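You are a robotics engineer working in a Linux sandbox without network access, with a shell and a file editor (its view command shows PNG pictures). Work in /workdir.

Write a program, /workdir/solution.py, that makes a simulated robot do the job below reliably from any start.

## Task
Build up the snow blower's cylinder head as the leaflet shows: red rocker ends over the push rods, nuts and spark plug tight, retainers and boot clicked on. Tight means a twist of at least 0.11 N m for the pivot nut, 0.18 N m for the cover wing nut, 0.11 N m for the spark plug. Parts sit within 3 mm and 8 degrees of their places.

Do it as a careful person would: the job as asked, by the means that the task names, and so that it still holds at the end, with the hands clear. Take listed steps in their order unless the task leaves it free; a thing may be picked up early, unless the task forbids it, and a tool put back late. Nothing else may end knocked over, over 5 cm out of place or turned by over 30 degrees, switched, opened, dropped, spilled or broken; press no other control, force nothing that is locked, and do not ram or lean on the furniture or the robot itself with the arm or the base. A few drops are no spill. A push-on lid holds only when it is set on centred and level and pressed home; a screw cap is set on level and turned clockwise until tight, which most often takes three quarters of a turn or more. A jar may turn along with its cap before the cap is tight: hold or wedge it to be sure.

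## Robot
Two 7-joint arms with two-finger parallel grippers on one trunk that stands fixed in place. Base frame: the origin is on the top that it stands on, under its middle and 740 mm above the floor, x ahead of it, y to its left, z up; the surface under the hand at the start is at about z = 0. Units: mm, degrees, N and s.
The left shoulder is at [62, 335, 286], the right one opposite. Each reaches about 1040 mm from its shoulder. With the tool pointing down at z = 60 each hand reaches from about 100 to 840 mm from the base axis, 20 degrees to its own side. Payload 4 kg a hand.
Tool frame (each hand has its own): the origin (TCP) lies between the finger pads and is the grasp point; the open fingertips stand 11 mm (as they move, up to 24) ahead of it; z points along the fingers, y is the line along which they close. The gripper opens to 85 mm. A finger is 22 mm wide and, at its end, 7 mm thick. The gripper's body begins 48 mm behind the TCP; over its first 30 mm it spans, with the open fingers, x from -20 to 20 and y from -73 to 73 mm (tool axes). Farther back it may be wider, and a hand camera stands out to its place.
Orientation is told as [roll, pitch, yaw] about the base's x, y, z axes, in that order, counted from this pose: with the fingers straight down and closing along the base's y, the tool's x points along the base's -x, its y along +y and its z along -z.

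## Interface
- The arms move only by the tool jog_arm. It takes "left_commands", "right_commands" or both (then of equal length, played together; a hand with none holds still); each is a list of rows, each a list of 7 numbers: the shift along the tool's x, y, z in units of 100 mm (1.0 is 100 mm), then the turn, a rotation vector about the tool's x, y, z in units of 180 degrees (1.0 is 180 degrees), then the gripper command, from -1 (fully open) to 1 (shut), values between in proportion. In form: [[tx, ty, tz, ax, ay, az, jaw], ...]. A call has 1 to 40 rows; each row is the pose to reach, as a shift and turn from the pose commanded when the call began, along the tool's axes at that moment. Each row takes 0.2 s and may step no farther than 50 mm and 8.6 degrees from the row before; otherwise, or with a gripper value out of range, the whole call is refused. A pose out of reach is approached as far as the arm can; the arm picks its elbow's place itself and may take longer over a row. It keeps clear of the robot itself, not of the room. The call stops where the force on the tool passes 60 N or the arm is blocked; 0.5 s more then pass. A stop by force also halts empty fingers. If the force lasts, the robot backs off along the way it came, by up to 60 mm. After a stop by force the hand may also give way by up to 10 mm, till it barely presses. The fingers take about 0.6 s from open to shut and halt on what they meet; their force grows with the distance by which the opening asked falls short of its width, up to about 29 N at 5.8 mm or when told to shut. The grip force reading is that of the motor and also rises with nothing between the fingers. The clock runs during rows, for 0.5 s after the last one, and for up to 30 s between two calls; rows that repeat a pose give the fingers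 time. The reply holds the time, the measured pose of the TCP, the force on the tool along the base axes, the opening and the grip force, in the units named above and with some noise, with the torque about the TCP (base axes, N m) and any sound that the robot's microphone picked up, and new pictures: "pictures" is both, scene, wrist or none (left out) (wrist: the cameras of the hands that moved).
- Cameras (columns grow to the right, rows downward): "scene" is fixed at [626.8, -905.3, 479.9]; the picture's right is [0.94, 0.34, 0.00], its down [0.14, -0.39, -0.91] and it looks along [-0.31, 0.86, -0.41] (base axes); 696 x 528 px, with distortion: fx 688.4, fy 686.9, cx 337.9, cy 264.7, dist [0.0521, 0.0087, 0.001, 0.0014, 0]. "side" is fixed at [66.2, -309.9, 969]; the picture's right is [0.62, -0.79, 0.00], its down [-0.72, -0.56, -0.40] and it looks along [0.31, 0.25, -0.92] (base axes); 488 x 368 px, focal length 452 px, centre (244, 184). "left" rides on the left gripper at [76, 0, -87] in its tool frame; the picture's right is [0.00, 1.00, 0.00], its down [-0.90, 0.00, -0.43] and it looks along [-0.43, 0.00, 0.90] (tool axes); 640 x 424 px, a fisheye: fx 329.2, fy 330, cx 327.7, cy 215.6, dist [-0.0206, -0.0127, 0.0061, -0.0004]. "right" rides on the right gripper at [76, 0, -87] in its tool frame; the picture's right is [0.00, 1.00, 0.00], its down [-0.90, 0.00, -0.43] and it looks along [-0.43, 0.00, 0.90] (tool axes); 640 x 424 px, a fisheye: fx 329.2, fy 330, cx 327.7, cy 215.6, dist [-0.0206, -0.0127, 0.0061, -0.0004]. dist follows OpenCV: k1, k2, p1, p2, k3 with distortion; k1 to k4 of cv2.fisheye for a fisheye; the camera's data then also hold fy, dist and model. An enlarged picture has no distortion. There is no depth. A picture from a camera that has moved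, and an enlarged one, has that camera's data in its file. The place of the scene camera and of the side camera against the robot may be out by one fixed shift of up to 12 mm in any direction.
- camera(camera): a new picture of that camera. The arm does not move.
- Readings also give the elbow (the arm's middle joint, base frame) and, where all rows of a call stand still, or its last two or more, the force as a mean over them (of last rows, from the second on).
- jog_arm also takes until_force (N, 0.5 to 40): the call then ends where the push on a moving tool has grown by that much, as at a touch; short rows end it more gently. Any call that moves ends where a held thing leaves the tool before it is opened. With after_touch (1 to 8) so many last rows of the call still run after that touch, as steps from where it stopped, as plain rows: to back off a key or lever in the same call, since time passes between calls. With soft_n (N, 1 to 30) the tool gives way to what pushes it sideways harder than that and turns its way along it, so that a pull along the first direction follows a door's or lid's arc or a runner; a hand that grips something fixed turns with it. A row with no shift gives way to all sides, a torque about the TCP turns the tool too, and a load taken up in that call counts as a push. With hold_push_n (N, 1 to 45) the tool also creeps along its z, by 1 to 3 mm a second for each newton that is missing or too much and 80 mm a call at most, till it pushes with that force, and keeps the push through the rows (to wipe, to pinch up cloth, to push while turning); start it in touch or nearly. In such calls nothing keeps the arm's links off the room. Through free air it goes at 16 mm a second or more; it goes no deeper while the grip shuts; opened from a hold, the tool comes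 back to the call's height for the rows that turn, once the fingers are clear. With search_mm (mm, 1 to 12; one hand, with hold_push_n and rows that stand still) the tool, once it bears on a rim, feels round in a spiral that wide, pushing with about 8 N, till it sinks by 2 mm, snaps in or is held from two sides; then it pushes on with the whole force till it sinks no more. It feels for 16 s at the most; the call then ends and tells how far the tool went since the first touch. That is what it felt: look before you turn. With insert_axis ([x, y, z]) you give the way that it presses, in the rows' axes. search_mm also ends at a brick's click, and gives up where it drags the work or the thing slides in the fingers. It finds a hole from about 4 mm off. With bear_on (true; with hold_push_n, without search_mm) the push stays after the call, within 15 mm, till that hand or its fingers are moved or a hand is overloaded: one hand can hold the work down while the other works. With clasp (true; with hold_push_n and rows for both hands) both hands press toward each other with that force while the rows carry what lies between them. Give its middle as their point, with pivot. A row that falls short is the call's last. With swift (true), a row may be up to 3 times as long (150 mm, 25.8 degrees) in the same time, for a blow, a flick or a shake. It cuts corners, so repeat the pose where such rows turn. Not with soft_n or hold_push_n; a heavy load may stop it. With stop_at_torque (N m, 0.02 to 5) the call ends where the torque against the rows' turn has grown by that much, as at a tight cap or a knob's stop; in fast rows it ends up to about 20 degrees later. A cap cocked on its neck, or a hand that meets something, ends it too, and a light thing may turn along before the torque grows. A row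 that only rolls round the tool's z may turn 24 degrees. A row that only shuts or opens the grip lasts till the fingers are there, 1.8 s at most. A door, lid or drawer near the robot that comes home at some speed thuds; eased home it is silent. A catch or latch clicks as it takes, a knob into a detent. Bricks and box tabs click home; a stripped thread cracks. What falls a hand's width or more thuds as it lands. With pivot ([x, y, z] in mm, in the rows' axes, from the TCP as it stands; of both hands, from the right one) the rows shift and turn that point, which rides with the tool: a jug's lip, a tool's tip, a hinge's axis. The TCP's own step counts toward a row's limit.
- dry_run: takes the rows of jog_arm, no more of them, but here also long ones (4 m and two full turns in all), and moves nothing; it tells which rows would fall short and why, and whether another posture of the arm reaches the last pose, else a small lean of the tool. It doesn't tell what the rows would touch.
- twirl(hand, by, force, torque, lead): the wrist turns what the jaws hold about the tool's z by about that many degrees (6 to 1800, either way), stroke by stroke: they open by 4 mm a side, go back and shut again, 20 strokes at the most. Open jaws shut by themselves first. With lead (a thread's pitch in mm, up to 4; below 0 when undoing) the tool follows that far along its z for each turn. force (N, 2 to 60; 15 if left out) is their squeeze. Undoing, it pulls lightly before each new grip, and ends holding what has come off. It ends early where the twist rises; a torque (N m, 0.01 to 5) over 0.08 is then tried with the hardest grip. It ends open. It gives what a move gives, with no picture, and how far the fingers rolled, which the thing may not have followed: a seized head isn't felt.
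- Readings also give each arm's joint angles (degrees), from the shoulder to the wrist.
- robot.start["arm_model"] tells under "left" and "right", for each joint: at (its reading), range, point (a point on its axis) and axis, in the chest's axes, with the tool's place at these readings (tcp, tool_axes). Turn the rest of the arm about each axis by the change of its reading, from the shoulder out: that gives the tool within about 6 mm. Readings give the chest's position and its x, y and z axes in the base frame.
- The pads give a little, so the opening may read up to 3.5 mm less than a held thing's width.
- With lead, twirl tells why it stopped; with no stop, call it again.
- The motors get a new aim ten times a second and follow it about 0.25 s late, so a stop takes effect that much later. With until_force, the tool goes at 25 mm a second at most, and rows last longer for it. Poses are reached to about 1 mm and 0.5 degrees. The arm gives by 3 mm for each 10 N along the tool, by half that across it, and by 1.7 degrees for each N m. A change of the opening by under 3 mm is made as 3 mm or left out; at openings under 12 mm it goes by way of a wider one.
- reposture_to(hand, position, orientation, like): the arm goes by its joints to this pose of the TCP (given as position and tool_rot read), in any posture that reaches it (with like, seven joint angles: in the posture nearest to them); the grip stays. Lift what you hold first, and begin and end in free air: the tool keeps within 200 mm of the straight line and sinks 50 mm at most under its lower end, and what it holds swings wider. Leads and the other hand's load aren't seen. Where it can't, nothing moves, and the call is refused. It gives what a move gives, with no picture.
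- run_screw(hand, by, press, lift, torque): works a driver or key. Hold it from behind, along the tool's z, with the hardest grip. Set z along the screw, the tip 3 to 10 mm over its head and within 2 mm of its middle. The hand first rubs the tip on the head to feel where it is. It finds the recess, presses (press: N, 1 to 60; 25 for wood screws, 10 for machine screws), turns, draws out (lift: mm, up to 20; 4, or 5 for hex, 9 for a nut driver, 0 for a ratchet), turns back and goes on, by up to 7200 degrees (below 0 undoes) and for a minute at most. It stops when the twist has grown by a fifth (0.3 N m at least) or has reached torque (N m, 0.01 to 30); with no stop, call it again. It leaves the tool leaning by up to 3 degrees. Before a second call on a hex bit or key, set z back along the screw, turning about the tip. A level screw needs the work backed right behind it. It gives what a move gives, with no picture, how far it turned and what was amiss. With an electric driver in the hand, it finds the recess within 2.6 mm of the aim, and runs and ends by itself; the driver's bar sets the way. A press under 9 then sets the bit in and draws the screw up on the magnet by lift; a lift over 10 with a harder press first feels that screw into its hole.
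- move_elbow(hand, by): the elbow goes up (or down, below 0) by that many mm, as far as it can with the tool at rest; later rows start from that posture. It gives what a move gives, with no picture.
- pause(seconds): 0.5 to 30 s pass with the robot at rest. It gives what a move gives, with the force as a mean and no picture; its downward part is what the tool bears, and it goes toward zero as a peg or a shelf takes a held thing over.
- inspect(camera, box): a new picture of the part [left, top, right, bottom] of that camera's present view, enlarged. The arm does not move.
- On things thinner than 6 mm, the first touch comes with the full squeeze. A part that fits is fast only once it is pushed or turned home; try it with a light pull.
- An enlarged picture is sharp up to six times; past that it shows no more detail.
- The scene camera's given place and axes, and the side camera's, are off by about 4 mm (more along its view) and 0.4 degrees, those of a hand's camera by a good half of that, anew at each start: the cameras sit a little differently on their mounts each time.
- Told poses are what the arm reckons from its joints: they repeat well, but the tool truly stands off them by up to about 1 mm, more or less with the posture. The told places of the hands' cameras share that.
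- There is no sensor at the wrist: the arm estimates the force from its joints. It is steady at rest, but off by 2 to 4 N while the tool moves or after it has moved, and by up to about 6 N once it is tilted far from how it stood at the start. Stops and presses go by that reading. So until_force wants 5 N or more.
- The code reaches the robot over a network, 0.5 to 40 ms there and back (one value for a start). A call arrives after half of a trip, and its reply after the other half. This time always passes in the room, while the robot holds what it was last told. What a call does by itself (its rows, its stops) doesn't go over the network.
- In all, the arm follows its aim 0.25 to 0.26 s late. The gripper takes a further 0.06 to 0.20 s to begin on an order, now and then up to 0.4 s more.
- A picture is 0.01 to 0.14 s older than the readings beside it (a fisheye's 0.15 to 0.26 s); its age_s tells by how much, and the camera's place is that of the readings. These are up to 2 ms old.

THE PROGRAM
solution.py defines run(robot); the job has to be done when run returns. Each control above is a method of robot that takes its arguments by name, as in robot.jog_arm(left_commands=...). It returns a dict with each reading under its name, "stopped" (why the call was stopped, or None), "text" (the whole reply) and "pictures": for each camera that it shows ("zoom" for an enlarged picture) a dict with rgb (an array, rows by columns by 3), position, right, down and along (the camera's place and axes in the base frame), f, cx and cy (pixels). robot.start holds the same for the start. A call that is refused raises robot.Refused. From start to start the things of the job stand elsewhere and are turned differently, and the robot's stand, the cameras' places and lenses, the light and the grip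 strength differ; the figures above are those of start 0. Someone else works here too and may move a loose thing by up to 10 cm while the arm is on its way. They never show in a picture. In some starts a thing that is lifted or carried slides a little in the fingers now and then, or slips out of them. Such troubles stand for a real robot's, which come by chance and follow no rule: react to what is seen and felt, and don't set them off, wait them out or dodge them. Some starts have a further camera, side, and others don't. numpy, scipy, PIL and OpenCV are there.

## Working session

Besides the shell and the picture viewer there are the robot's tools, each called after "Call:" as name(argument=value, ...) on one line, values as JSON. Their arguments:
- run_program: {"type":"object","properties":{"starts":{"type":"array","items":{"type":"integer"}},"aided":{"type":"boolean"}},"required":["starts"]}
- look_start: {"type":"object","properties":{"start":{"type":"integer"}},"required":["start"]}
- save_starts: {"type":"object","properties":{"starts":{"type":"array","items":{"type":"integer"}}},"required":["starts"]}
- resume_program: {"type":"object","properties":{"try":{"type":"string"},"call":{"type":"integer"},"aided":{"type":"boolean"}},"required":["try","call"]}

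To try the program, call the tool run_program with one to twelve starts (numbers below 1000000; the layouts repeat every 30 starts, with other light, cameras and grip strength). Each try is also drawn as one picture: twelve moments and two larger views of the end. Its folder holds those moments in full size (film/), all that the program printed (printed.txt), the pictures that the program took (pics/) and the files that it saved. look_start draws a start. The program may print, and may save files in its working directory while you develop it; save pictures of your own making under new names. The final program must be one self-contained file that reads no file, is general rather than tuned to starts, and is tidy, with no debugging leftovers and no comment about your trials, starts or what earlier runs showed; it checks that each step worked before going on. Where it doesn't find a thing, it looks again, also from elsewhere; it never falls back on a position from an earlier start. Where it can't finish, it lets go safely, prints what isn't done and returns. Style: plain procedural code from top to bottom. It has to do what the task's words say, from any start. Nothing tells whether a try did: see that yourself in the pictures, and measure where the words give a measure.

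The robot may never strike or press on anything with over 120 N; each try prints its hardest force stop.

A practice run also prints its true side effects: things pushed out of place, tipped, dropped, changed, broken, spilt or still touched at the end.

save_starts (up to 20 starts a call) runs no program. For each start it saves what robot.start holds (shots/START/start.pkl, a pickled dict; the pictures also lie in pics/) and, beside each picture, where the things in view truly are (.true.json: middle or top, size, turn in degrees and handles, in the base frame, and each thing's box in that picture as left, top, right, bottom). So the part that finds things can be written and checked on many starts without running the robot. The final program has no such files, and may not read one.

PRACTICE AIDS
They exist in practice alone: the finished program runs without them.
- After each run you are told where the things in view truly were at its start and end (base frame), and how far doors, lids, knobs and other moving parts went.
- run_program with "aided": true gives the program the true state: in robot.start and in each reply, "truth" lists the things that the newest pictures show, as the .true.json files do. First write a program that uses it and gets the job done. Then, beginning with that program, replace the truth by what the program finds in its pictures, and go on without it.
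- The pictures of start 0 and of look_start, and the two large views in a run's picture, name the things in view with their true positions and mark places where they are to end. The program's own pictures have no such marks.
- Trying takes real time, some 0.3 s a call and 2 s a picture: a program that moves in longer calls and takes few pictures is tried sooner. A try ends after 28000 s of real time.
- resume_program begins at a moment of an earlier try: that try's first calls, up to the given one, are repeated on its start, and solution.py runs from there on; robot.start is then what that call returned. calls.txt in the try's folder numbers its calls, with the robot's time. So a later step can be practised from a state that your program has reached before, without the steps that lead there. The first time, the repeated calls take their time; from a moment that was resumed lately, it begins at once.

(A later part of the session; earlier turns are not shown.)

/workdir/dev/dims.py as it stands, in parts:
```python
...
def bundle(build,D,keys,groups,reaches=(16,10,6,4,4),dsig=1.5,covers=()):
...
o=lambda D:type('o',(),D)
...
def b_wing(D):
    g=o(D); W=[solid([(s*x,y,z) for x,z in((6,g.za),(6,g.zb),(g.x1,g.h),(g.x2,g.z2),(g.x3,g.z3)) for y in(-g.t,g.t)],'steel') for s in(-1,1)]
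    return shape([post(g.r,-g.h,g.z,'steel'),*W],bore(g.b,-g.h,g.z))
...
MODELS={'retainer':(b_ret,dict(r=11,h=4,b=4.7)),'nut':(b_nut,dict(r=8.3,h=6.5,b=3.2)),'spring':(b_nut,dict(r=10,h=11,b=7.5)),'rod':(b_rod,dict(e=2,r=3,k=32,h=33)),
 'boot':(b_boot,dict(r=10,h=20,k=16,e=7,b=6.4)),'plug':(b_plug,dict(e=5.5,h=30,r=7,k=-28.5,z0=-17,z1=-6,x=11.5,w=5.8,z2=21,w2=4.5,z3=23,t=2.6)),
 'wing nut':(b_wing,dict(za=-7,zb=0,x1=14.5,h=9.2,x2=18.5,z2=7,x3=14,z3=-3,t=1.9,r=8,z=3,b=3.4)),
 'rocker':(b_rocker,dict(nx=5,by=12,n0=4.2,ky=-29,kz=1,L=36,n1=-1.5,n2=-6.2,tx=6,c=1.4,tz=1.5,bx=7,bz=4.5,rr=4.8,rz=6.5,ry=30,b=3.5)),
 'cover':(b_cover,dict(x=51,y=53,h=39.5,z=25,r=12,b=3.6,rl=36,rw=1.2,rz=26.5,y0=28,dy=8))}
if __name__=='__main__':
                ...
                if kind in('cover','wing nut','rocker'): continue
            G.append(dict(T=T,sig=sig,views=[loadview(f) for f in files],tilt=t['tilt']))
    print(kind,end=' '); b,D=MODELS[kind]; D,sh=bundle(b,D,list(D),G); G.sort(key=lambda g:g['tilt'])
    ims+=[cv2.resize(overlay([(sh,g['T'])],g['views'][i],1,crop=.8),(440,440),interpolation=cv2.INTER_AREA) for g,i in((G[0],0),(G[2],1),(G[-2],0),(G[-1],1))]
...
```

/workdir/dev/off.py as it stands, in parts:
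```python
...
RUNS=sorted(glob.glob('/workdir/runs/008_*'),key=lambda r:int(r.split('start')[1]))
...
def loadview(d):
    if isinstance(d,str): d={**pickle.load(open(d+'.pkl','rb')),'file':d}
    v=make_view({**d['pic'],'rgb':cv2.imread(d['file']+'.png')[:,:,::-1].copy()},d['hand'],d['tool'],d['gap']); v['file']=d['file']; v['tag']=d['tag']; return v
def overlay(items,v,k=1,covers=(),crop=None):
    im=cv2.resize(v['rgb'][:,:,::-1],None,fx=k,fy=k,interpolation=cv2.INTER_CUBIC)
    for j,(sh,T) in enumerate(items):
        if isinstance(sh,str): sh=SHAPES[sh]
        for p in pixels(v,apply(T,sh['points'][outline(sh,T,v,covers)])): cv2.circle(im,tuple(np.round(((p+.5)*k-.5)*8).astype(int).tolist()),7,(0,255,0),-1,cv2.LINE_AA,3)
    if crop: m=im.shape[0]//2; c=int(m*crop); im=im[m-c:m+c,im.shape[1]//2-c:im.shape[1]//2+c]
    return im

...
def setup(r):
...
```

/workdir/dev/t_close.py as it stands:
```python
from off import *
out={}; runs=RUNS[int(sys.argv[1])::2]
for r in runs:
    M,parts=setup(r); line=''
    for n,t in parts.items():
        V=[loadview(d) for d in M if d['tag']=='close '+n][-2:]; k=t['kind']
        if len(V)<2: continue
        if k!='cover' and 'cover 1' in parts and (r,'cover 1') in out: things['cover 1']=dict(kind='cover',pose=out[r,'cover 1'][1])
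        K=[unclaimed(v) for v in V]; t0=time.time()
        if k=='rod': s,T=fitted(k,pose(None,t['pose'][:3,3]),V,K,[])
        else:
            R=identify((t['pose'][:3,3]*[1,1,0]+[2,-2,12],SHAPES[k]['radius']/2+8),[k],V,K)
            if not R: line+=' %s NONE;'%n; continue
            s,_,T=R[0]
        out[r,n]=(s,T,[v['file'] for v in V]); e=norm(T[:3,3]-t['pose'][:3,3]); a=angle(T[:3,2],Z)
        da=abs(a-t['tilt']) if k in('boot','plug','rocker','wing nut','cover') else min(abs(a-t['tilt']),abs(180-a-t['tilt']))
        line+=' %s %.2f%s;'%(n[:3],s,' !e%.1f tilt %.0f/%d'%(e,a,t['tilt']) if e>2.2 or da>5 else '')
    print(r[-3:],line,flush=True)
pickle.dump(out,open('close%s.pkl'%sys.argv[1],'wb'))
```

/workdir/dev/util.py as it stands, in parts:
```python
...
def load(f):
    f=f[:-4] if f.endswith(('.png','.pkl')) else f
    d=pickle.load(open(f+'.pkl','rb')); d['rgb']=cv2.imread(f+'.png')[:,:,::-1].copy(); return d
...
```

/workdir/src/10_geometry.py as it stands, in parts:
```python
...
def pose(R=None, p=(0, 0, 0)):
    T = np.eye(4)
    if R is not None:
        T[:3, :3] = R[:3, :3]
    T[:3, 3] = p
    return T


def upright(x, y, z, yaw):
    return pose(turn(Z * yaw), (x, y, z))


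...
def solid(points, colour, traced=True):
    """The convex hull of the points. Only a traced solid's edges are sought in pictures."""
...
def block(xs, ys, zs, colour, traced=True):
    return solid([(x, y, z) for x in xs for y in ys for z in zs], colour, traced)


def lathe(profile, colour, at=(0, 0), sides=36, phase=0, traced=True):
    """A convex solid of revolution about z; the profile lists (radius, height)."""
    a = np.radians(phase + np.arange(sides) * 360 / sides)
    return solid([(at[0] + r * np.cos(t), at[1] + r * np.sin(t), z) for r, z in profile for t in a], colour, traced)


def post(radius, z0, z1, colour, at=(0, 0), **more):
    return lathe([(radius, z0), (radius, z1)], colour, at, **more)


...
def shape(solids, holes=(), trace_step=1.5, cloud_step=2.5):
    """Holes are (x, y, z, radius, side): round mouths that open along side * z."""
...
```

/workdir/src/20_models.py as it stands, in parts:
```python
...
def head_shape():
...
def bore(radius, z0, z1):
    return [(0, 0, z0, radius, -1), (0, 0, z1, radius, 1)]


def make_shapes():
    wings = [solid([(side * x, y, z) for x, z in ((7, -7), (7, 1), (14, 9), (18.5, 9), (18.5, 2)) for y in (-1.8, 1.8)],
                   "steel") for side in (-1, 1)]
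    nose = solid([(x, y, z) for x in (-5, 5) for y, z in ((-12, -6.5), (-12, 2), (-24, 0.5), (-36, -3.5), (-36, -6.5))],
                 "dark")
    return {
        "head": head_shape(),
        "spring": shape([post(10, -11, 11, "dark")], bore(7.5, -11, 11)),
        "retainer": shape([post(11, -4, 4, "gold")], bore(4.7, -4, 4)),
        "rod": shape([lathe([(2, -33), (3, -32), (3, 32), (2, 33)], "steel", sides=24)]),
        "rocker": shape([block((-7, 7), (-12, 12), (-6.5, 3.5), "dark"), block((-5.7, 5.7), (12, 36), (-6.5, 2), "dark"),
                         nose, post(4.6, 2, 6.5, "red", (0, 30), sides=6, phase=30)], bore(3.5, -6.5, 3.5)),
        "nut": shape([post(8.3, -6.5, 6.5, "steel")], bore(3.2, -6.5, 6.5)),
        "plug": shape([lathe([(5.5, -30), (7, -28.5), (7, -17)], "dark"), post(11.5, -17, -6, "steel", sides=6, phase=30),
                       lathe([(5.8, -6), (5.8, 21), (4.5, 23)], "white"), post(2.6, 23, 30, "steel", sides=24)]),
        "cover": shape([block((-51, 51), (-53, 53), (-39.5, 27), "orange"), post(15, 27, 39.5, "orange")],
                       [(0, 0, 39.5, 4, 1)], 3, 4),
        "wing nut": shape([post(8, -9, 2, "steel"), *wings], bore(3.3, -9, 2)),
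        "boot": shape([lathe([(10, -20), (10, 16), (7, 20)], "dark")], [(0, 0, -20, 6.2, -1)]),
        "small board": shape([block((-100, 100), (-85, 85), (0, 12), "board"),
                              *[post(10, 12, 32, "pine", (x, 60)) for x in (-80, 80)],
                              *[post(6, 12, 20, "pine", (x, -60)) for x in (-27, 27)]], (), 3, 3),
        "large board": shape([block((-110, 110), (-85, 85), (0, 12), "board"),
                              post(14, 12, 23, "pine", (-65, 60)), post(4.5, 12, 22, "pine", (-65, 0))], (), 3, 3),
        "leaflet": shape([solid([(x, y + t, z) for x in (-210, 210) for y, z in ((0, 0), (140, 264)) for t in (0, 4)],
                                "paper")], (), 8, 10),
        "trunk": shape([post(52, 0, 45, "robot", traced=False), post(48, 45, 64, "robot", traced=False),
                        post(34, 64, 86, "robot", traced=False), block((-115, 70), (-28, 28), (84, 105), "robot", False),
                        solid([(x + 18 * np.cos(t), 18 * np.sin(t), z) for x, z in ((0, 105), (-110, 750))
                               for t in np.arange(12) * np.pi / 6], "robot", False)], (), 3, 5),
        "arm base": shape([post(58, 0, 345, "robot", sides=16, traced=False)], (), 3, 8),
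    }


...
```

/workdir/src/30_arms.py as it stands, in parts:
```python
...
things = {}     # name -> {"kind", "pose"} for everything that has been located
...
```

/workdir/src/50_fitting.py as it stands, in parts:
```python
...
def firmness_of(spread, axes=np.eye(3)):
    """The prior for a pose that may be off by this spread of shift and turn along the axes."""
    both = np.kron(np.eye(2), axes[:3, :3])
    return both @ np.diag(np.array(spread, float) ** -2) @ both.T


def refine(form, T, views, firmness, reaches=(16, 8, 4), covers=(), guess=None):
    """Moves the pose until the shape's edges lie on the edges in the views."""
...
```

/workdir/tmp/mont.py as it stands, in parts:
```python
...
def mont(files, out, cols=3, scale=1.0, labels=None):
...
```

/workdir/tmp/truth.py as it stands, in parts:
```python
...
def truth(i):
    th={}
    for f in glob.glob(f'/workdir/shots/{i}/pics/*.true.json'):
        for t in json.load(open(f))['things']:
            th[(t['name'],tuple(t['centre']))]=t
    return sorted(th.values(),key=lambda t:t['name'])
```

View /workdir/tmp/m.png

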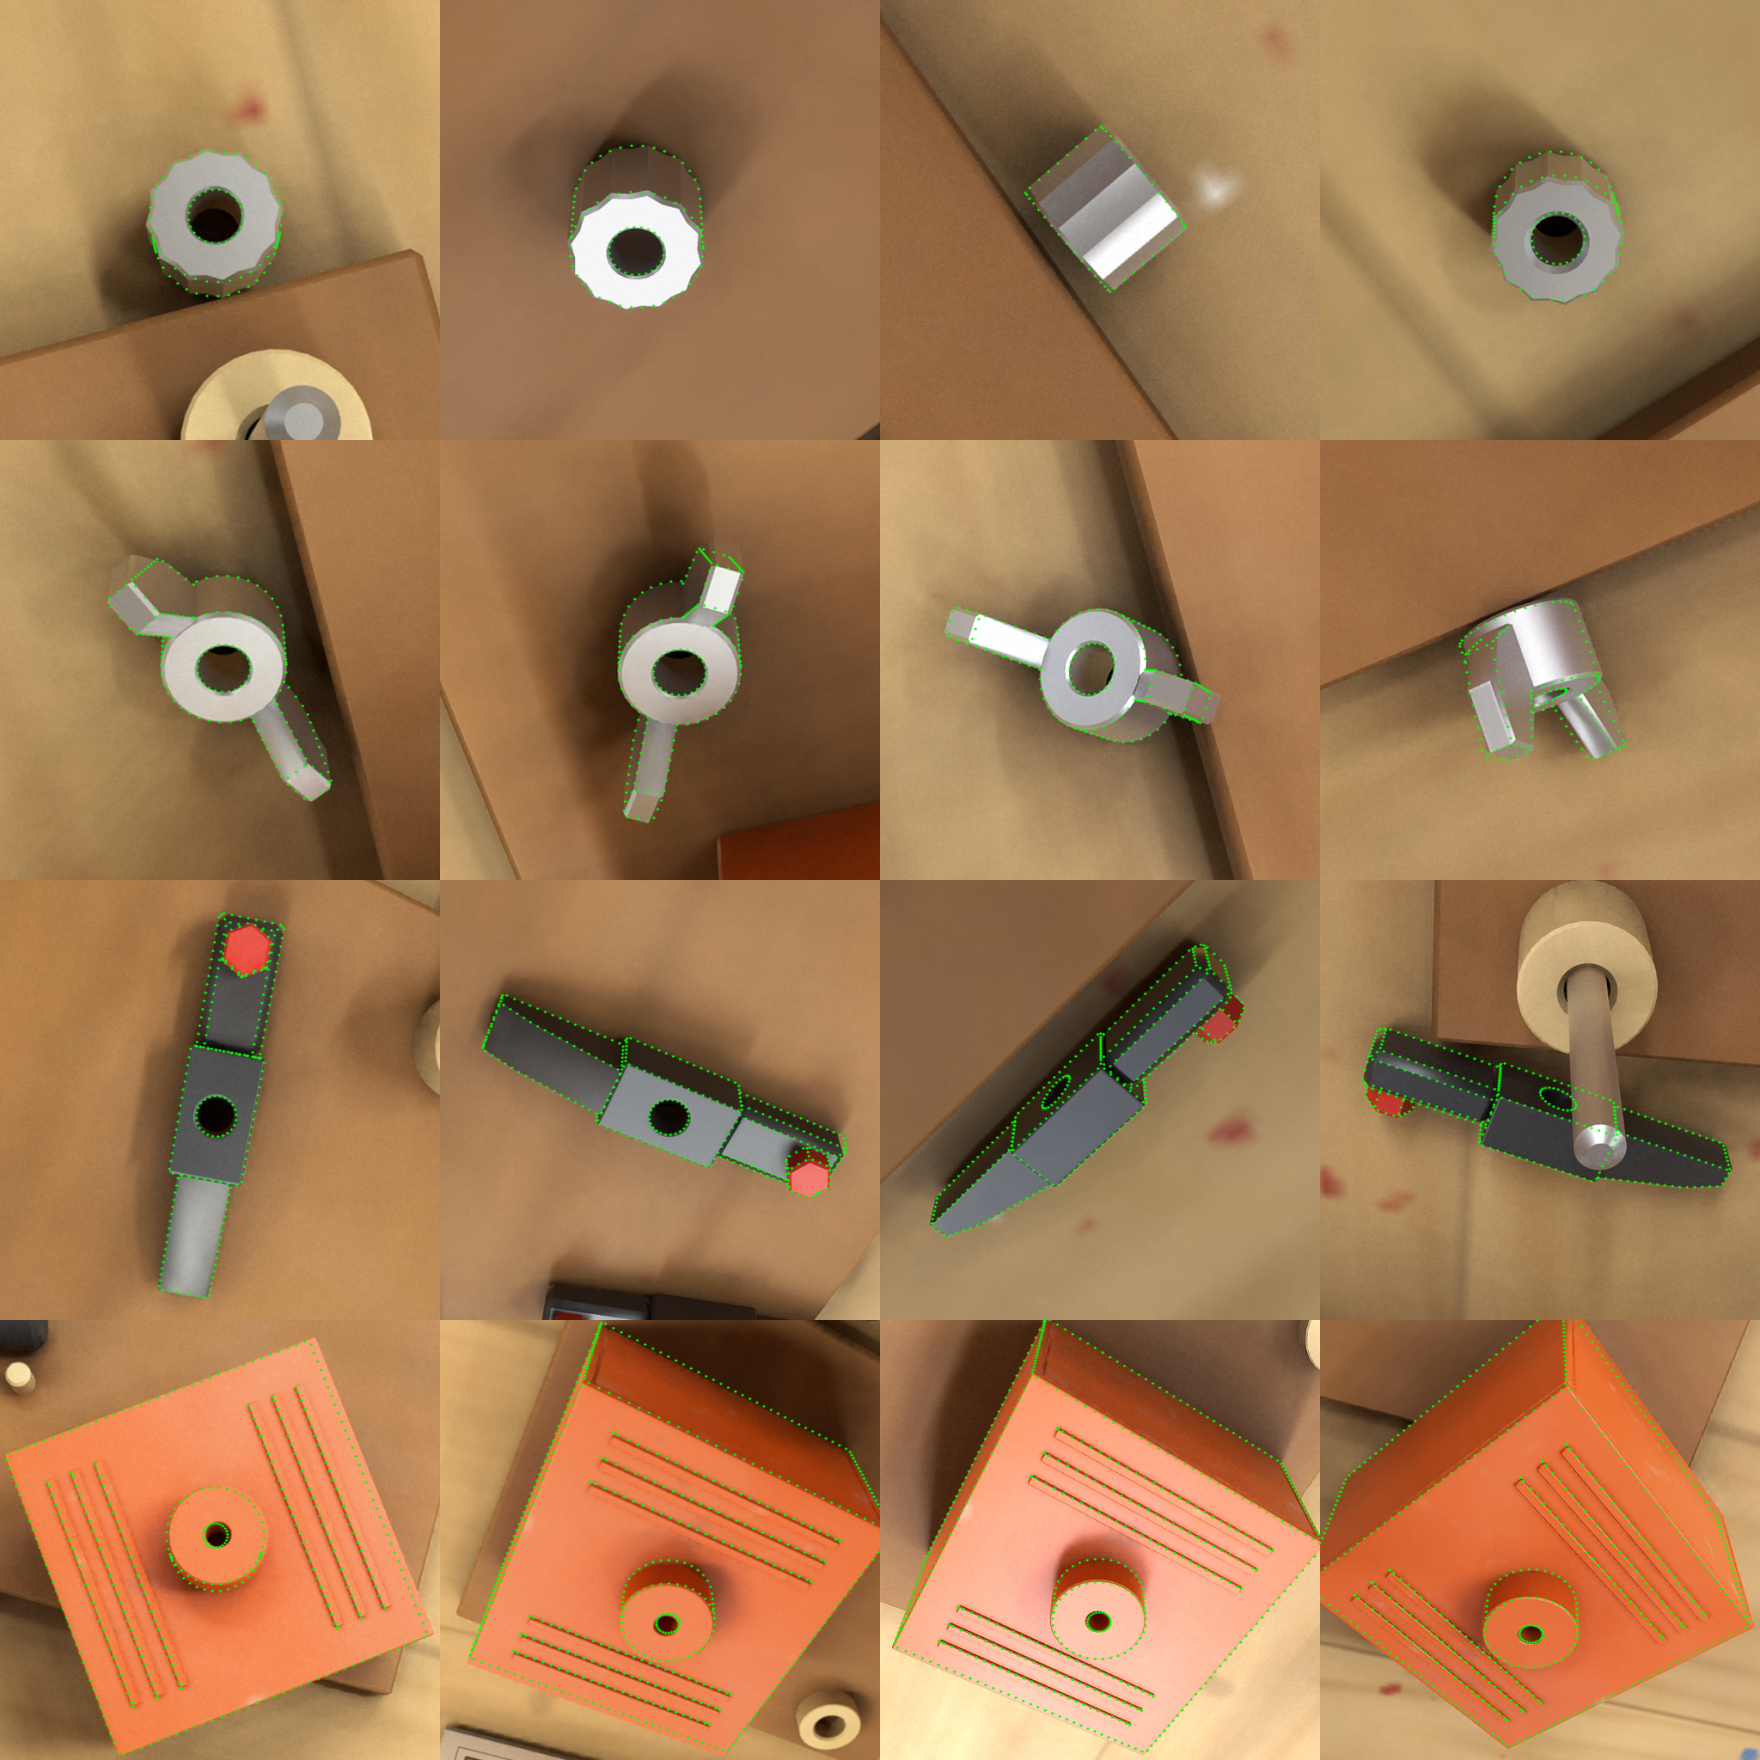

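```bash
cd /workdir/dev && python3 - <<'E'
s=open('dims.py').read()
s=s.replace("(g.x2,g.z2),(g.x3,g.z3))","(g.x2,g.z2),(g.x4,g.z4),(g.x3,g.z3))").replace("dict(za=-7,zb=0,x1=14.5,h=9.2,x2=18.5,z2=7,x3=14,z3=-3,t=1.9,r=8,z=3,b=3.4)","dict(za=-8.3,zb=-1,x1=14,h=9.2,x2=18.2,z2=8.6,x4=18.7,z4=-1,x3=13,z3=-6,t=2,r=8,z=1.1,b=3.4)")
s=s.replace("dict(x=51,y=53,h=39.5,z=25,r=12,b=3.6,rl=36,rw=1.2,rz=26.5,y0=28,dy=8)","dict(x=51,y=53,h=39.6,z=25.5,r=14,b=3.6,rl=38,rw=1.3,rz=26.7,y0=27,dy=8)")
s=s.replace("bundle(b,D,list(D),G)","bundle(b,D,list(D),G,(16,10,6,4,4) if kind!='cover' else (10,5,3,3,3))")
s=s.replace("            G.append(","            if kind=='cover': T=refine(MODELS[kind][0](MODELS[kind][1]),T,[loadview(f) for f in files],firmness_of(sig),(12,6,3))\n            G.append(")
open('dims.py','w').write(s)
E
export OMP_NUM_THREADS=1 OPENBLAS_NUM_THREADS=1; python3 dims.py "wing nut" cover; cp ../tmp/m.png ../tmp/m1.png
cat > t.py <<'E'
from dims import *
def b_small(D):
    g=o(D); return shape([block((-g.x,g.x),(-g.y,g.y),(0,g.z),'board'),*[post(g.r,g.z,g.h,'pine',(x,g.py)) for x in(-g.px,g.px)],*[post(g.r2,g.z,g.h2,'pine',(x,g.qy)) for x in(-g.qx,g.qx)]],(),3,20)
def b_large(D):
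    g=o(D); return shape([block((-g.x,g.x),(-g.y,g.y),(0,g.z),'board'),post(g.r,g.z,g.h,'pine',(g.px,g.py)),post(g.r2,g.z,g.h2,'pine',(g.qx,g.qy))],[(g.px,g.py,g.h,g.b,1)],3,20)
G=[];G2=[]
for r in RUNS[:8]:
    M,parts=setup(r); G.append(dict(T=things['small board']['pose'],sig=[1,1,.3,.05,.05,.5],views=[loadview(d) for d in M if d['tag']=='zone small board']))
    for t in pickle.load(open(r+'/truth.pkl','rb')):
        if t['name']=='parts board' and t['size'][0]==220: G2.append(dict(T=upright(*t['centre'][:2],0,t['yaw']),sig=[1,1,.3,.05,.05,.5],views=[loadview(d) for d in M if d['tag']=='zone large board']))
D=dict(x=100,y=85,z=12,r=10,h=32,px=80,py=60,r2=6,h2=20,qx=27,qy=-60); D,sh=bundle(b_small,D,list(D),G,(16,10,6,4,4),5)
ims=[overlay([(sh,G[0]['T'])],G[0]['views'][2],.9)]
D=dict(x=110,y=85,z=12,r=14,h=23,px=-80,py=50,r2=4.5,h2=22,qx=-70,qy=0,b=8); D,sh=bundle(b_large,D,list(D),G2,(30,24,16,10,6,4,4),10)
ims+=[overlay([(sh,G2[0]['T'])],G2[0]['views'][1],.9)]
r=RUNS[1]; M,parts=setup(r); t=[t for t in pickle.load(open(r+'/truth.pkl','rb')) if t['name']=='leaflet'][0]; print(t)
ims+=[overlay([('leaflet',upright(*t['centre'][:2],0,t['yaw'])@pose(None,(0,-96,0)))],loadview(M[1]),.9)]
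mont(ims,'/workdir/tmp/m2.png',3); mont(['/workdir/tmp/m1.png','/workdir/tmp/m2.png'],'/workdir/tmp/m.png',1,.85)
im=cv2.imread('/workdir/tmp/m.png'); cv2.imwrite('/workdir/tmp/m.png',im[:748+495])
E
python3 t.py
```

```text
wing nut {'za': -7.89, 'zb': -1.09, 'x1': 13.94, 'h': 9.08, 'x2': 18.94, 'z2': 8.22, 'x4': 18.7, 'z4': 0.66, 'x3': 12.95, 'z3': -5.94, 't': 2.01, 'r': 7.99, 'z': 1.12, 'b': 3.4} match 0.63 n 12 dz 0.51
cover {'x': 50.88, 'y': 52.84, 'h': 39.19, 'z': 26.24, 'r': 14.77, 'b': 3.74, 'rl': 38.02, 'rw': 1.2, 'rz': 27.59, 'y0': 26.03, 'dy': 7.99} match 0.64 n 10 dz -0.02Traceback (most recent call last):
  File "/workdir/dev/t.py", line 10, in <module>
    if t['name']=='parts board' and t['size'][0]==220: G2.append(dict(T=upright(*t['centre'][:2],0,t['yaw']),sig=[1,1,.3,.05,.05,.5],views=[loadview(d) for d in M if d['tag']=='zone large board']))
                                    ~^^^^^^^^
KeyError: 'size'
```

View /workdir/tmp/m.png

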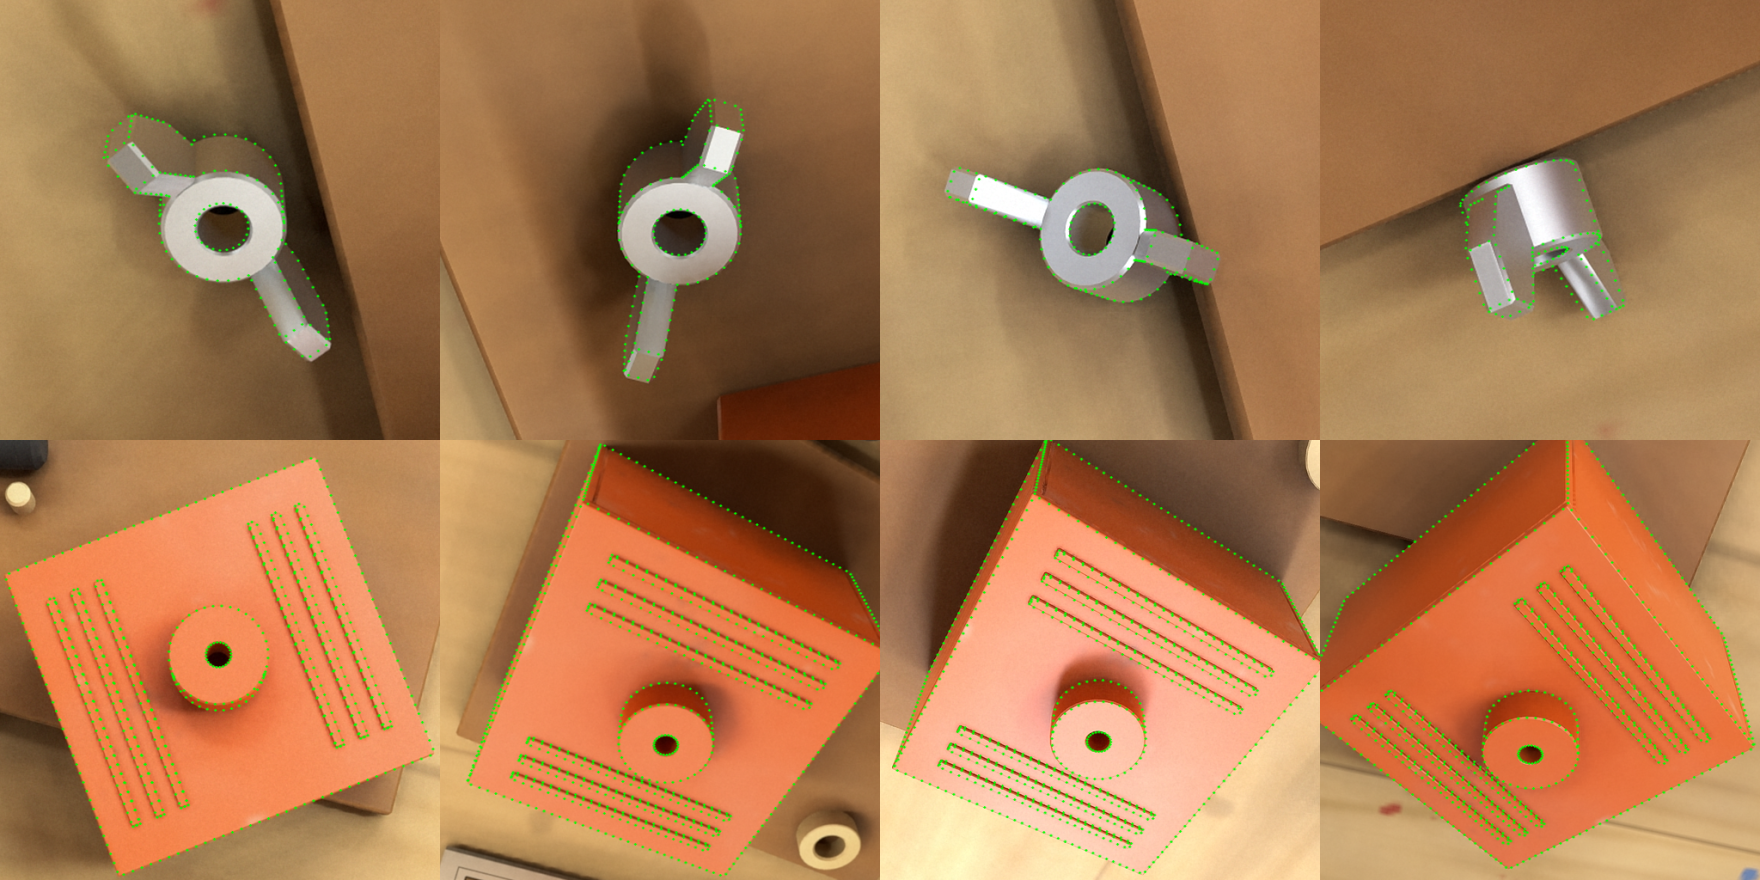

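```bash
cd /workdir/dev && export OMP_NUM_THREADS=1 OPENBLAS_NUM_THREADS=1; sed -i "s/for t in pickle.load(open(r+'\/truth.pkl','rb')):/for t in truth(int(r.split('start')[1])):/; s/t=\[t for t in pickle.load(open(r+'\/truth.pkl','rb')) if/t=[t for t in truth(1) if/; s/^from dims import \*/from dims import *\nfrom truth import truth/" t.py && sed -i '$d' t.py && sed -i '$d' t.py && echo "mont(ims,'/workdir/tmp/m.png',3)" >> t.py && (cd .. && python3 dev/t.py)
```

```text
{'x': 99.42, 'y': 84.57, 'z': 11.37, 'r': 10.45, 'h': 31.14, 'px': 80.21, 'py': 59.76, 'r2': 5.57, 'h2': 19.43, 'qx': 27.07, 'qy': -62.41} match 0.69 n 8 dz -0.03
{'x': 109.74, 'y': 84.9, 'z': 10.02, 'r': 11.76, 'h': 20.63, 'px': -73.68, 'py': 54.22, 'r2': 0.04, 'h2': 21.37, 'qx': -76.87, 'qy': 6.88, 'b': 0.02} match 0.57 n 4 dz 0.02
{'name': 'leaflet', 'centre': [637.0, -139.0, 133.0], 'size': [420.0, 193.0, 265.0], 'yaw': -45.0, 'tilt': 0, 'foot_top_z': [0.0, 265.0], 'box': [179, 108, 486, 443]}
```

View /workdir/tmp/m.png

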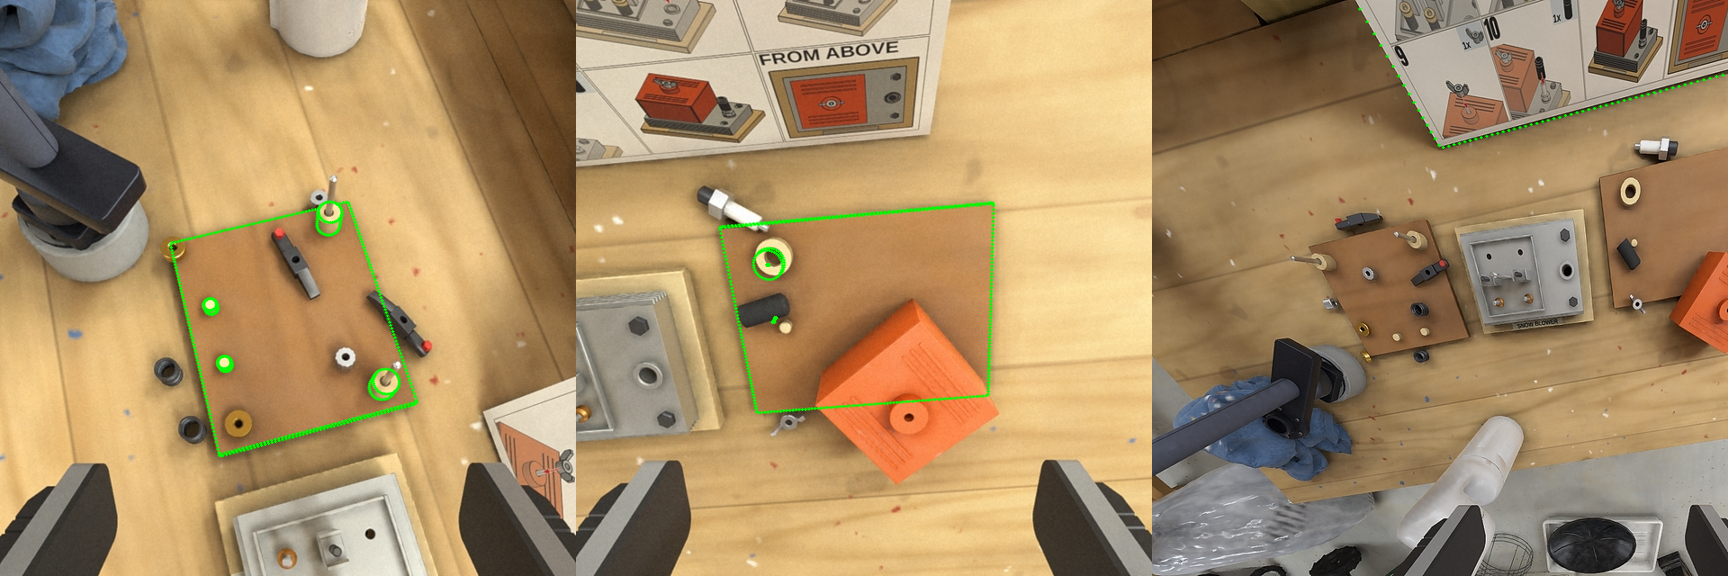

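```bash
cd /workdir && export OMP_NUM_THREADS=1 OPENBLAS_NUM_THREADS=1; sed -i "s/px=-80,py=50,r2=4.5,h2=22,qx=-70,qy=0,b=8); D,sh=bundle(b_large,D,list(D),G2,(30,24,16,10,6,4,4),10)/px=-68,py=57,r2=4.5,h2=22,qx=-68,qy=0,b=8); D,sh=bundle(b_large,D,list(D),G2,(10,6,4,4),2)/; s/RUNS\[:8\]/RUNS/" dev/t.py && python3 dev/t.py | head -2
python3 - <<'E'
s=open('/workdir/src/20_models.py').read()
old=s[s.index('def make_shapes'):s.index('        "leaflet": shape')]
new='''def make_shapes():
    wing = ((6, -7.9), (6, -1.1), (13.9, 9.1), (18.7, 8.2), (18.7, 0.7), (13, -5.9))
    wings = [solid([(side * x, y, z) for x, z in wing for y in (-2, 2)], "steel") for side in (-1, 1)]
    nose = solid([(x, y, z) for x in (-5, 5)
                  for y, z in ((-11.9, -6.5), (-11.9, 4.4), (-29.1, 0.4), (-36, -2.5), (-36, -6.5))], "dark")
    tail = solid([(side * (6 - cut), y, z) for side in (-1, 1) for cut, z in ((1.5, -6.5), (0, -5), (0, 0), (1.5, 1.55))
                  for y in (11.9, 36 - cut)], "dark")
    ribs = [block((-38, 38), (y - 1.2, y + 1.2), (26.3, 27.6), "orange") for y in (-42, -34, -26, 26, 34, 42)]
    return {
        "head": head_shape(),
        "spring": shape([post(10.05, -10.5, 10.5, "dark")], bore(7.35, -10.5, 10.5)),
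        "retainer": shape([post(10.95, -3.9, 3.9, "gold")], bore(4.7, -3.9, 3.9)),
        "rod": shape([lathe([(1.5, -33.2), (3, -31.7), (3, 31.7), (1.5, 33.2)], "steel", sides=24)]),
        "rocker": shape([block((-6.85, 6.85), (-11.9, 11.9), (-6.5, 4.45), "dark"), tail, nose,
                         post(4.65, 1.55, 6, "red", (0, 30), sides=6, phase=30)], bore(3.7, -6.5, 4.45)),
        "nut": shape([post(8.25, -6.3, 6.3, "steel")], [(0, 0, -6.3, 4.3, -1), (0, 0, 6.3, 3.4, 1)]),
        "plug": shape([lathe([(5.3, -29.8), (6.75, -28.35), (6.75, -16.8)], "dark"),
                       post(11.5, -16.8, -5.9, "steel", sides=6, phase=30), lathe([(6, -5.9), (6, 20.7), (4.5, 22.2)], "white"),
                       lathe([(3, 22.2), (3, 29.2), (2.4, 29.8)], "steel", sides=24)]),
        "cover": shape([block((-50.9, 50.9), (-52.9, 52.9), (-39.3, 26.3), "orange"), post(14.8, 26.3, 39.3, "orange"), *ribs],
                       [(0, 0, 39.3, 3.75, 1)], 3, 4),
        "wing nut": shape([post(8, -9.1, 1.1, "steel"), *wings], bore(3.4, -9.1, 1.1)),
        "boot": shape([lathe([(10, -20), (10, 16.9), (7, 20)], "dark")], [(0, 0, -20, 6.85, -1)]),
        "small board": shape([block((-99.7, 99.7), (-84.7, 84.7), (0, 11.7), "board"),
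                              *[post(10.5, 11.7, 31.6, "pine", (x, 60)) for x in (-80, 80)],
                              *[post(5.6, 11.7, 19.8, "pine", (x, -62.4)) for x in (-27, 27)]], (), 3, 3),
        "large board": shape([block((-109.7, 109.7), (-84.7, 84.7), (0, 11.7), "board"),
                              post(14.5, 11.7, 23, "pine", (-68, 56)), post(4.5, 11.7, 22, "pine", (-68, 0))], (), 3, 3),
'''
s=s.replace(old,new).replace('for y, z in ((0, 0), (140, 264)) for t in (0, 4)]','for y, z in ((0, 0), (140, 264)) for t in (0, 4)]')
open('/workdir/src/20_models.py','w').write(s)
E
cd dev; python3 t_close.py 0 & python3 t_close.py 1; wait
```

```text
{'x': 99.43, 'y': 84.58, 'z': 11.33, 'r': 10.45, 'h': 31.06, 'px': 80.21, 'py': 59.81, 'r2': 5.57, 'h2': 19.44, 'qx': 27.07, 'qy': -62.35} match 0.69 n 12 dz -0.00
{'x': 109.61, 'y': 84.84, 'z': 10.42, 'r': 14.22, 'h': 21.92, 'px': -68.64, 'py': 59.63, 'r2': 4.47, 'h2': 19.59, 'qx': -68.45, 'qy': -0.44, 'b': 7.22} match 0.65 n 7 dz 0.02
rt1  win 0.78; nut 0.72; nut 0.70; boo 0.88; rod 0.60; rod 0.60; roc 0.63; roc 0.74; plu 0.85; ret 0.83; ret 0.86; cov 0.77; spr 0.82; spr 0.82;
rt0  win 0.77; nut 0.50 !e7.0 tilt 81/0; nut 0.61 !e1.7 tilt 14/0; boo 0.70 !e2.3 tilt 79/90; rod 0.59; rod 0.57; roc 0.72; roc 0.72; plu 0.82; ret 0.59; ret 0.69; cov 0.42; spr 0.75; spr 0.75;
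rt5  win 0.45 !e2.5 tilt 155/0; nut 0.63 !e1.0 tilt 8/0; nut 0.73; boo 0.89; rod 0.57; rod 0.57; roc 0.71; roc 0.55 !e2.2 tilt 25/0; plu 0.78; ret 0.86; ret 0.81; cov 0.53; spr 0.73; spr 0.60;
rt4  win 0.80; nut 0.72; nut 0.74; boo 0.93; rod 0.54; rod 0.56; roc 0.73; roc 0.68; plu 0.85; ret 0.78; ret 0.67; cov 0.44; spr 0.78; spr 0.53 !e1.8 tilt 85/90;
rt8  win 0.69; nut 0.74; nut 0.65 !e2.2 tilt 17/0; boo 0.70 !e3.9 tilt 91/90; rod 0.58; rod 0.55; roc 0.64; roc 0.76; plu 0.71; ret 0.83; ret 0.67; cov 0.24 !e5.9 tilt 7/0; spr 0.72; spr 0.76;
rt6  win 0.73; nut 0.70 !e1.3 tilt 9/0; nut 0.73 !e2.7 tilt 87/90; boo 0.93; rod 0.56; rod 0.61; roc 0.50 !e1.7 tilt 26/0; roc 0.48 !e0.7 tilt 32/0; plu 0.82; ret 0.86; ret 0.82; cov 0.76; spr 0.76; spr 0.79;
t14  win 0.79; nut 0.66 !e0.8 tilt 11/0; nut 0.65 !e1.4 tilt 11/0; boo 0.88; rod 0.58; rod 0.57; roc 0.86; roc 0.77; plu 0.80; ret 0.86; ret 0.83; cov 0.74; spr 0.80; spr 0.68;
t10  win 0.78; nut 0.66 !e1.8 tilt 15/0; nut 0.73; boo 0.92; rod 0.55; rod 0.66; roc 0.72; roc 0.73; plu 0.74; ret 0.74; ret 0.73; cov 0.72; spr 0.77; spr 0.77;
t20  win 0.51 !e0.7 tilt 15/0; nut 0.54 !e3.8 tilt 27/0; nut 0.67 !e2.3 tilt 2/0; boo 0.88; rod 0.63; rod 0.52; roc 0.61 !e0.5 tilt 12/0; roc 0.78; plu 0.80; ret 0.80; ret 0.76; cov 0.54; spr 0.77; spr 0.77;
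t17  win 0.78; nut 0.74; nut 0.67; boo 0.81; rod 0.55; rod 0.61; roc 0.83; roc 0.83; plu 0.80; ret 0.83; ret 0.86; cover 1 NONE; spr 0.78; spr 0.59;
t23  win 0.81; nut 0.79; nut 0.71 !e1.2 tilt 11/0; boo 0.92; rod 0.49; rod 0.61; roc 0.78; roc 0.74; plu 0.80; ret 0.73; ret 0.75 !e2.2 tilt 44/43; cov 0.17 !e10.6 tilt 5/0; spr 0.75; spr 0.46 !e1.8 tilt 23/0;
t22  win 0.79; nut 0.74; nut 0.67 !e2.9 tilt 11/0; boo 0.90; rod 0.55; rod 0.59; roc 0.66 !e1.3 tilt 13/0; roc 0.80; plu 0.81; ret 0.79; ret 0.83; cov 0.55; spr 0.78; spr 0.80;
```

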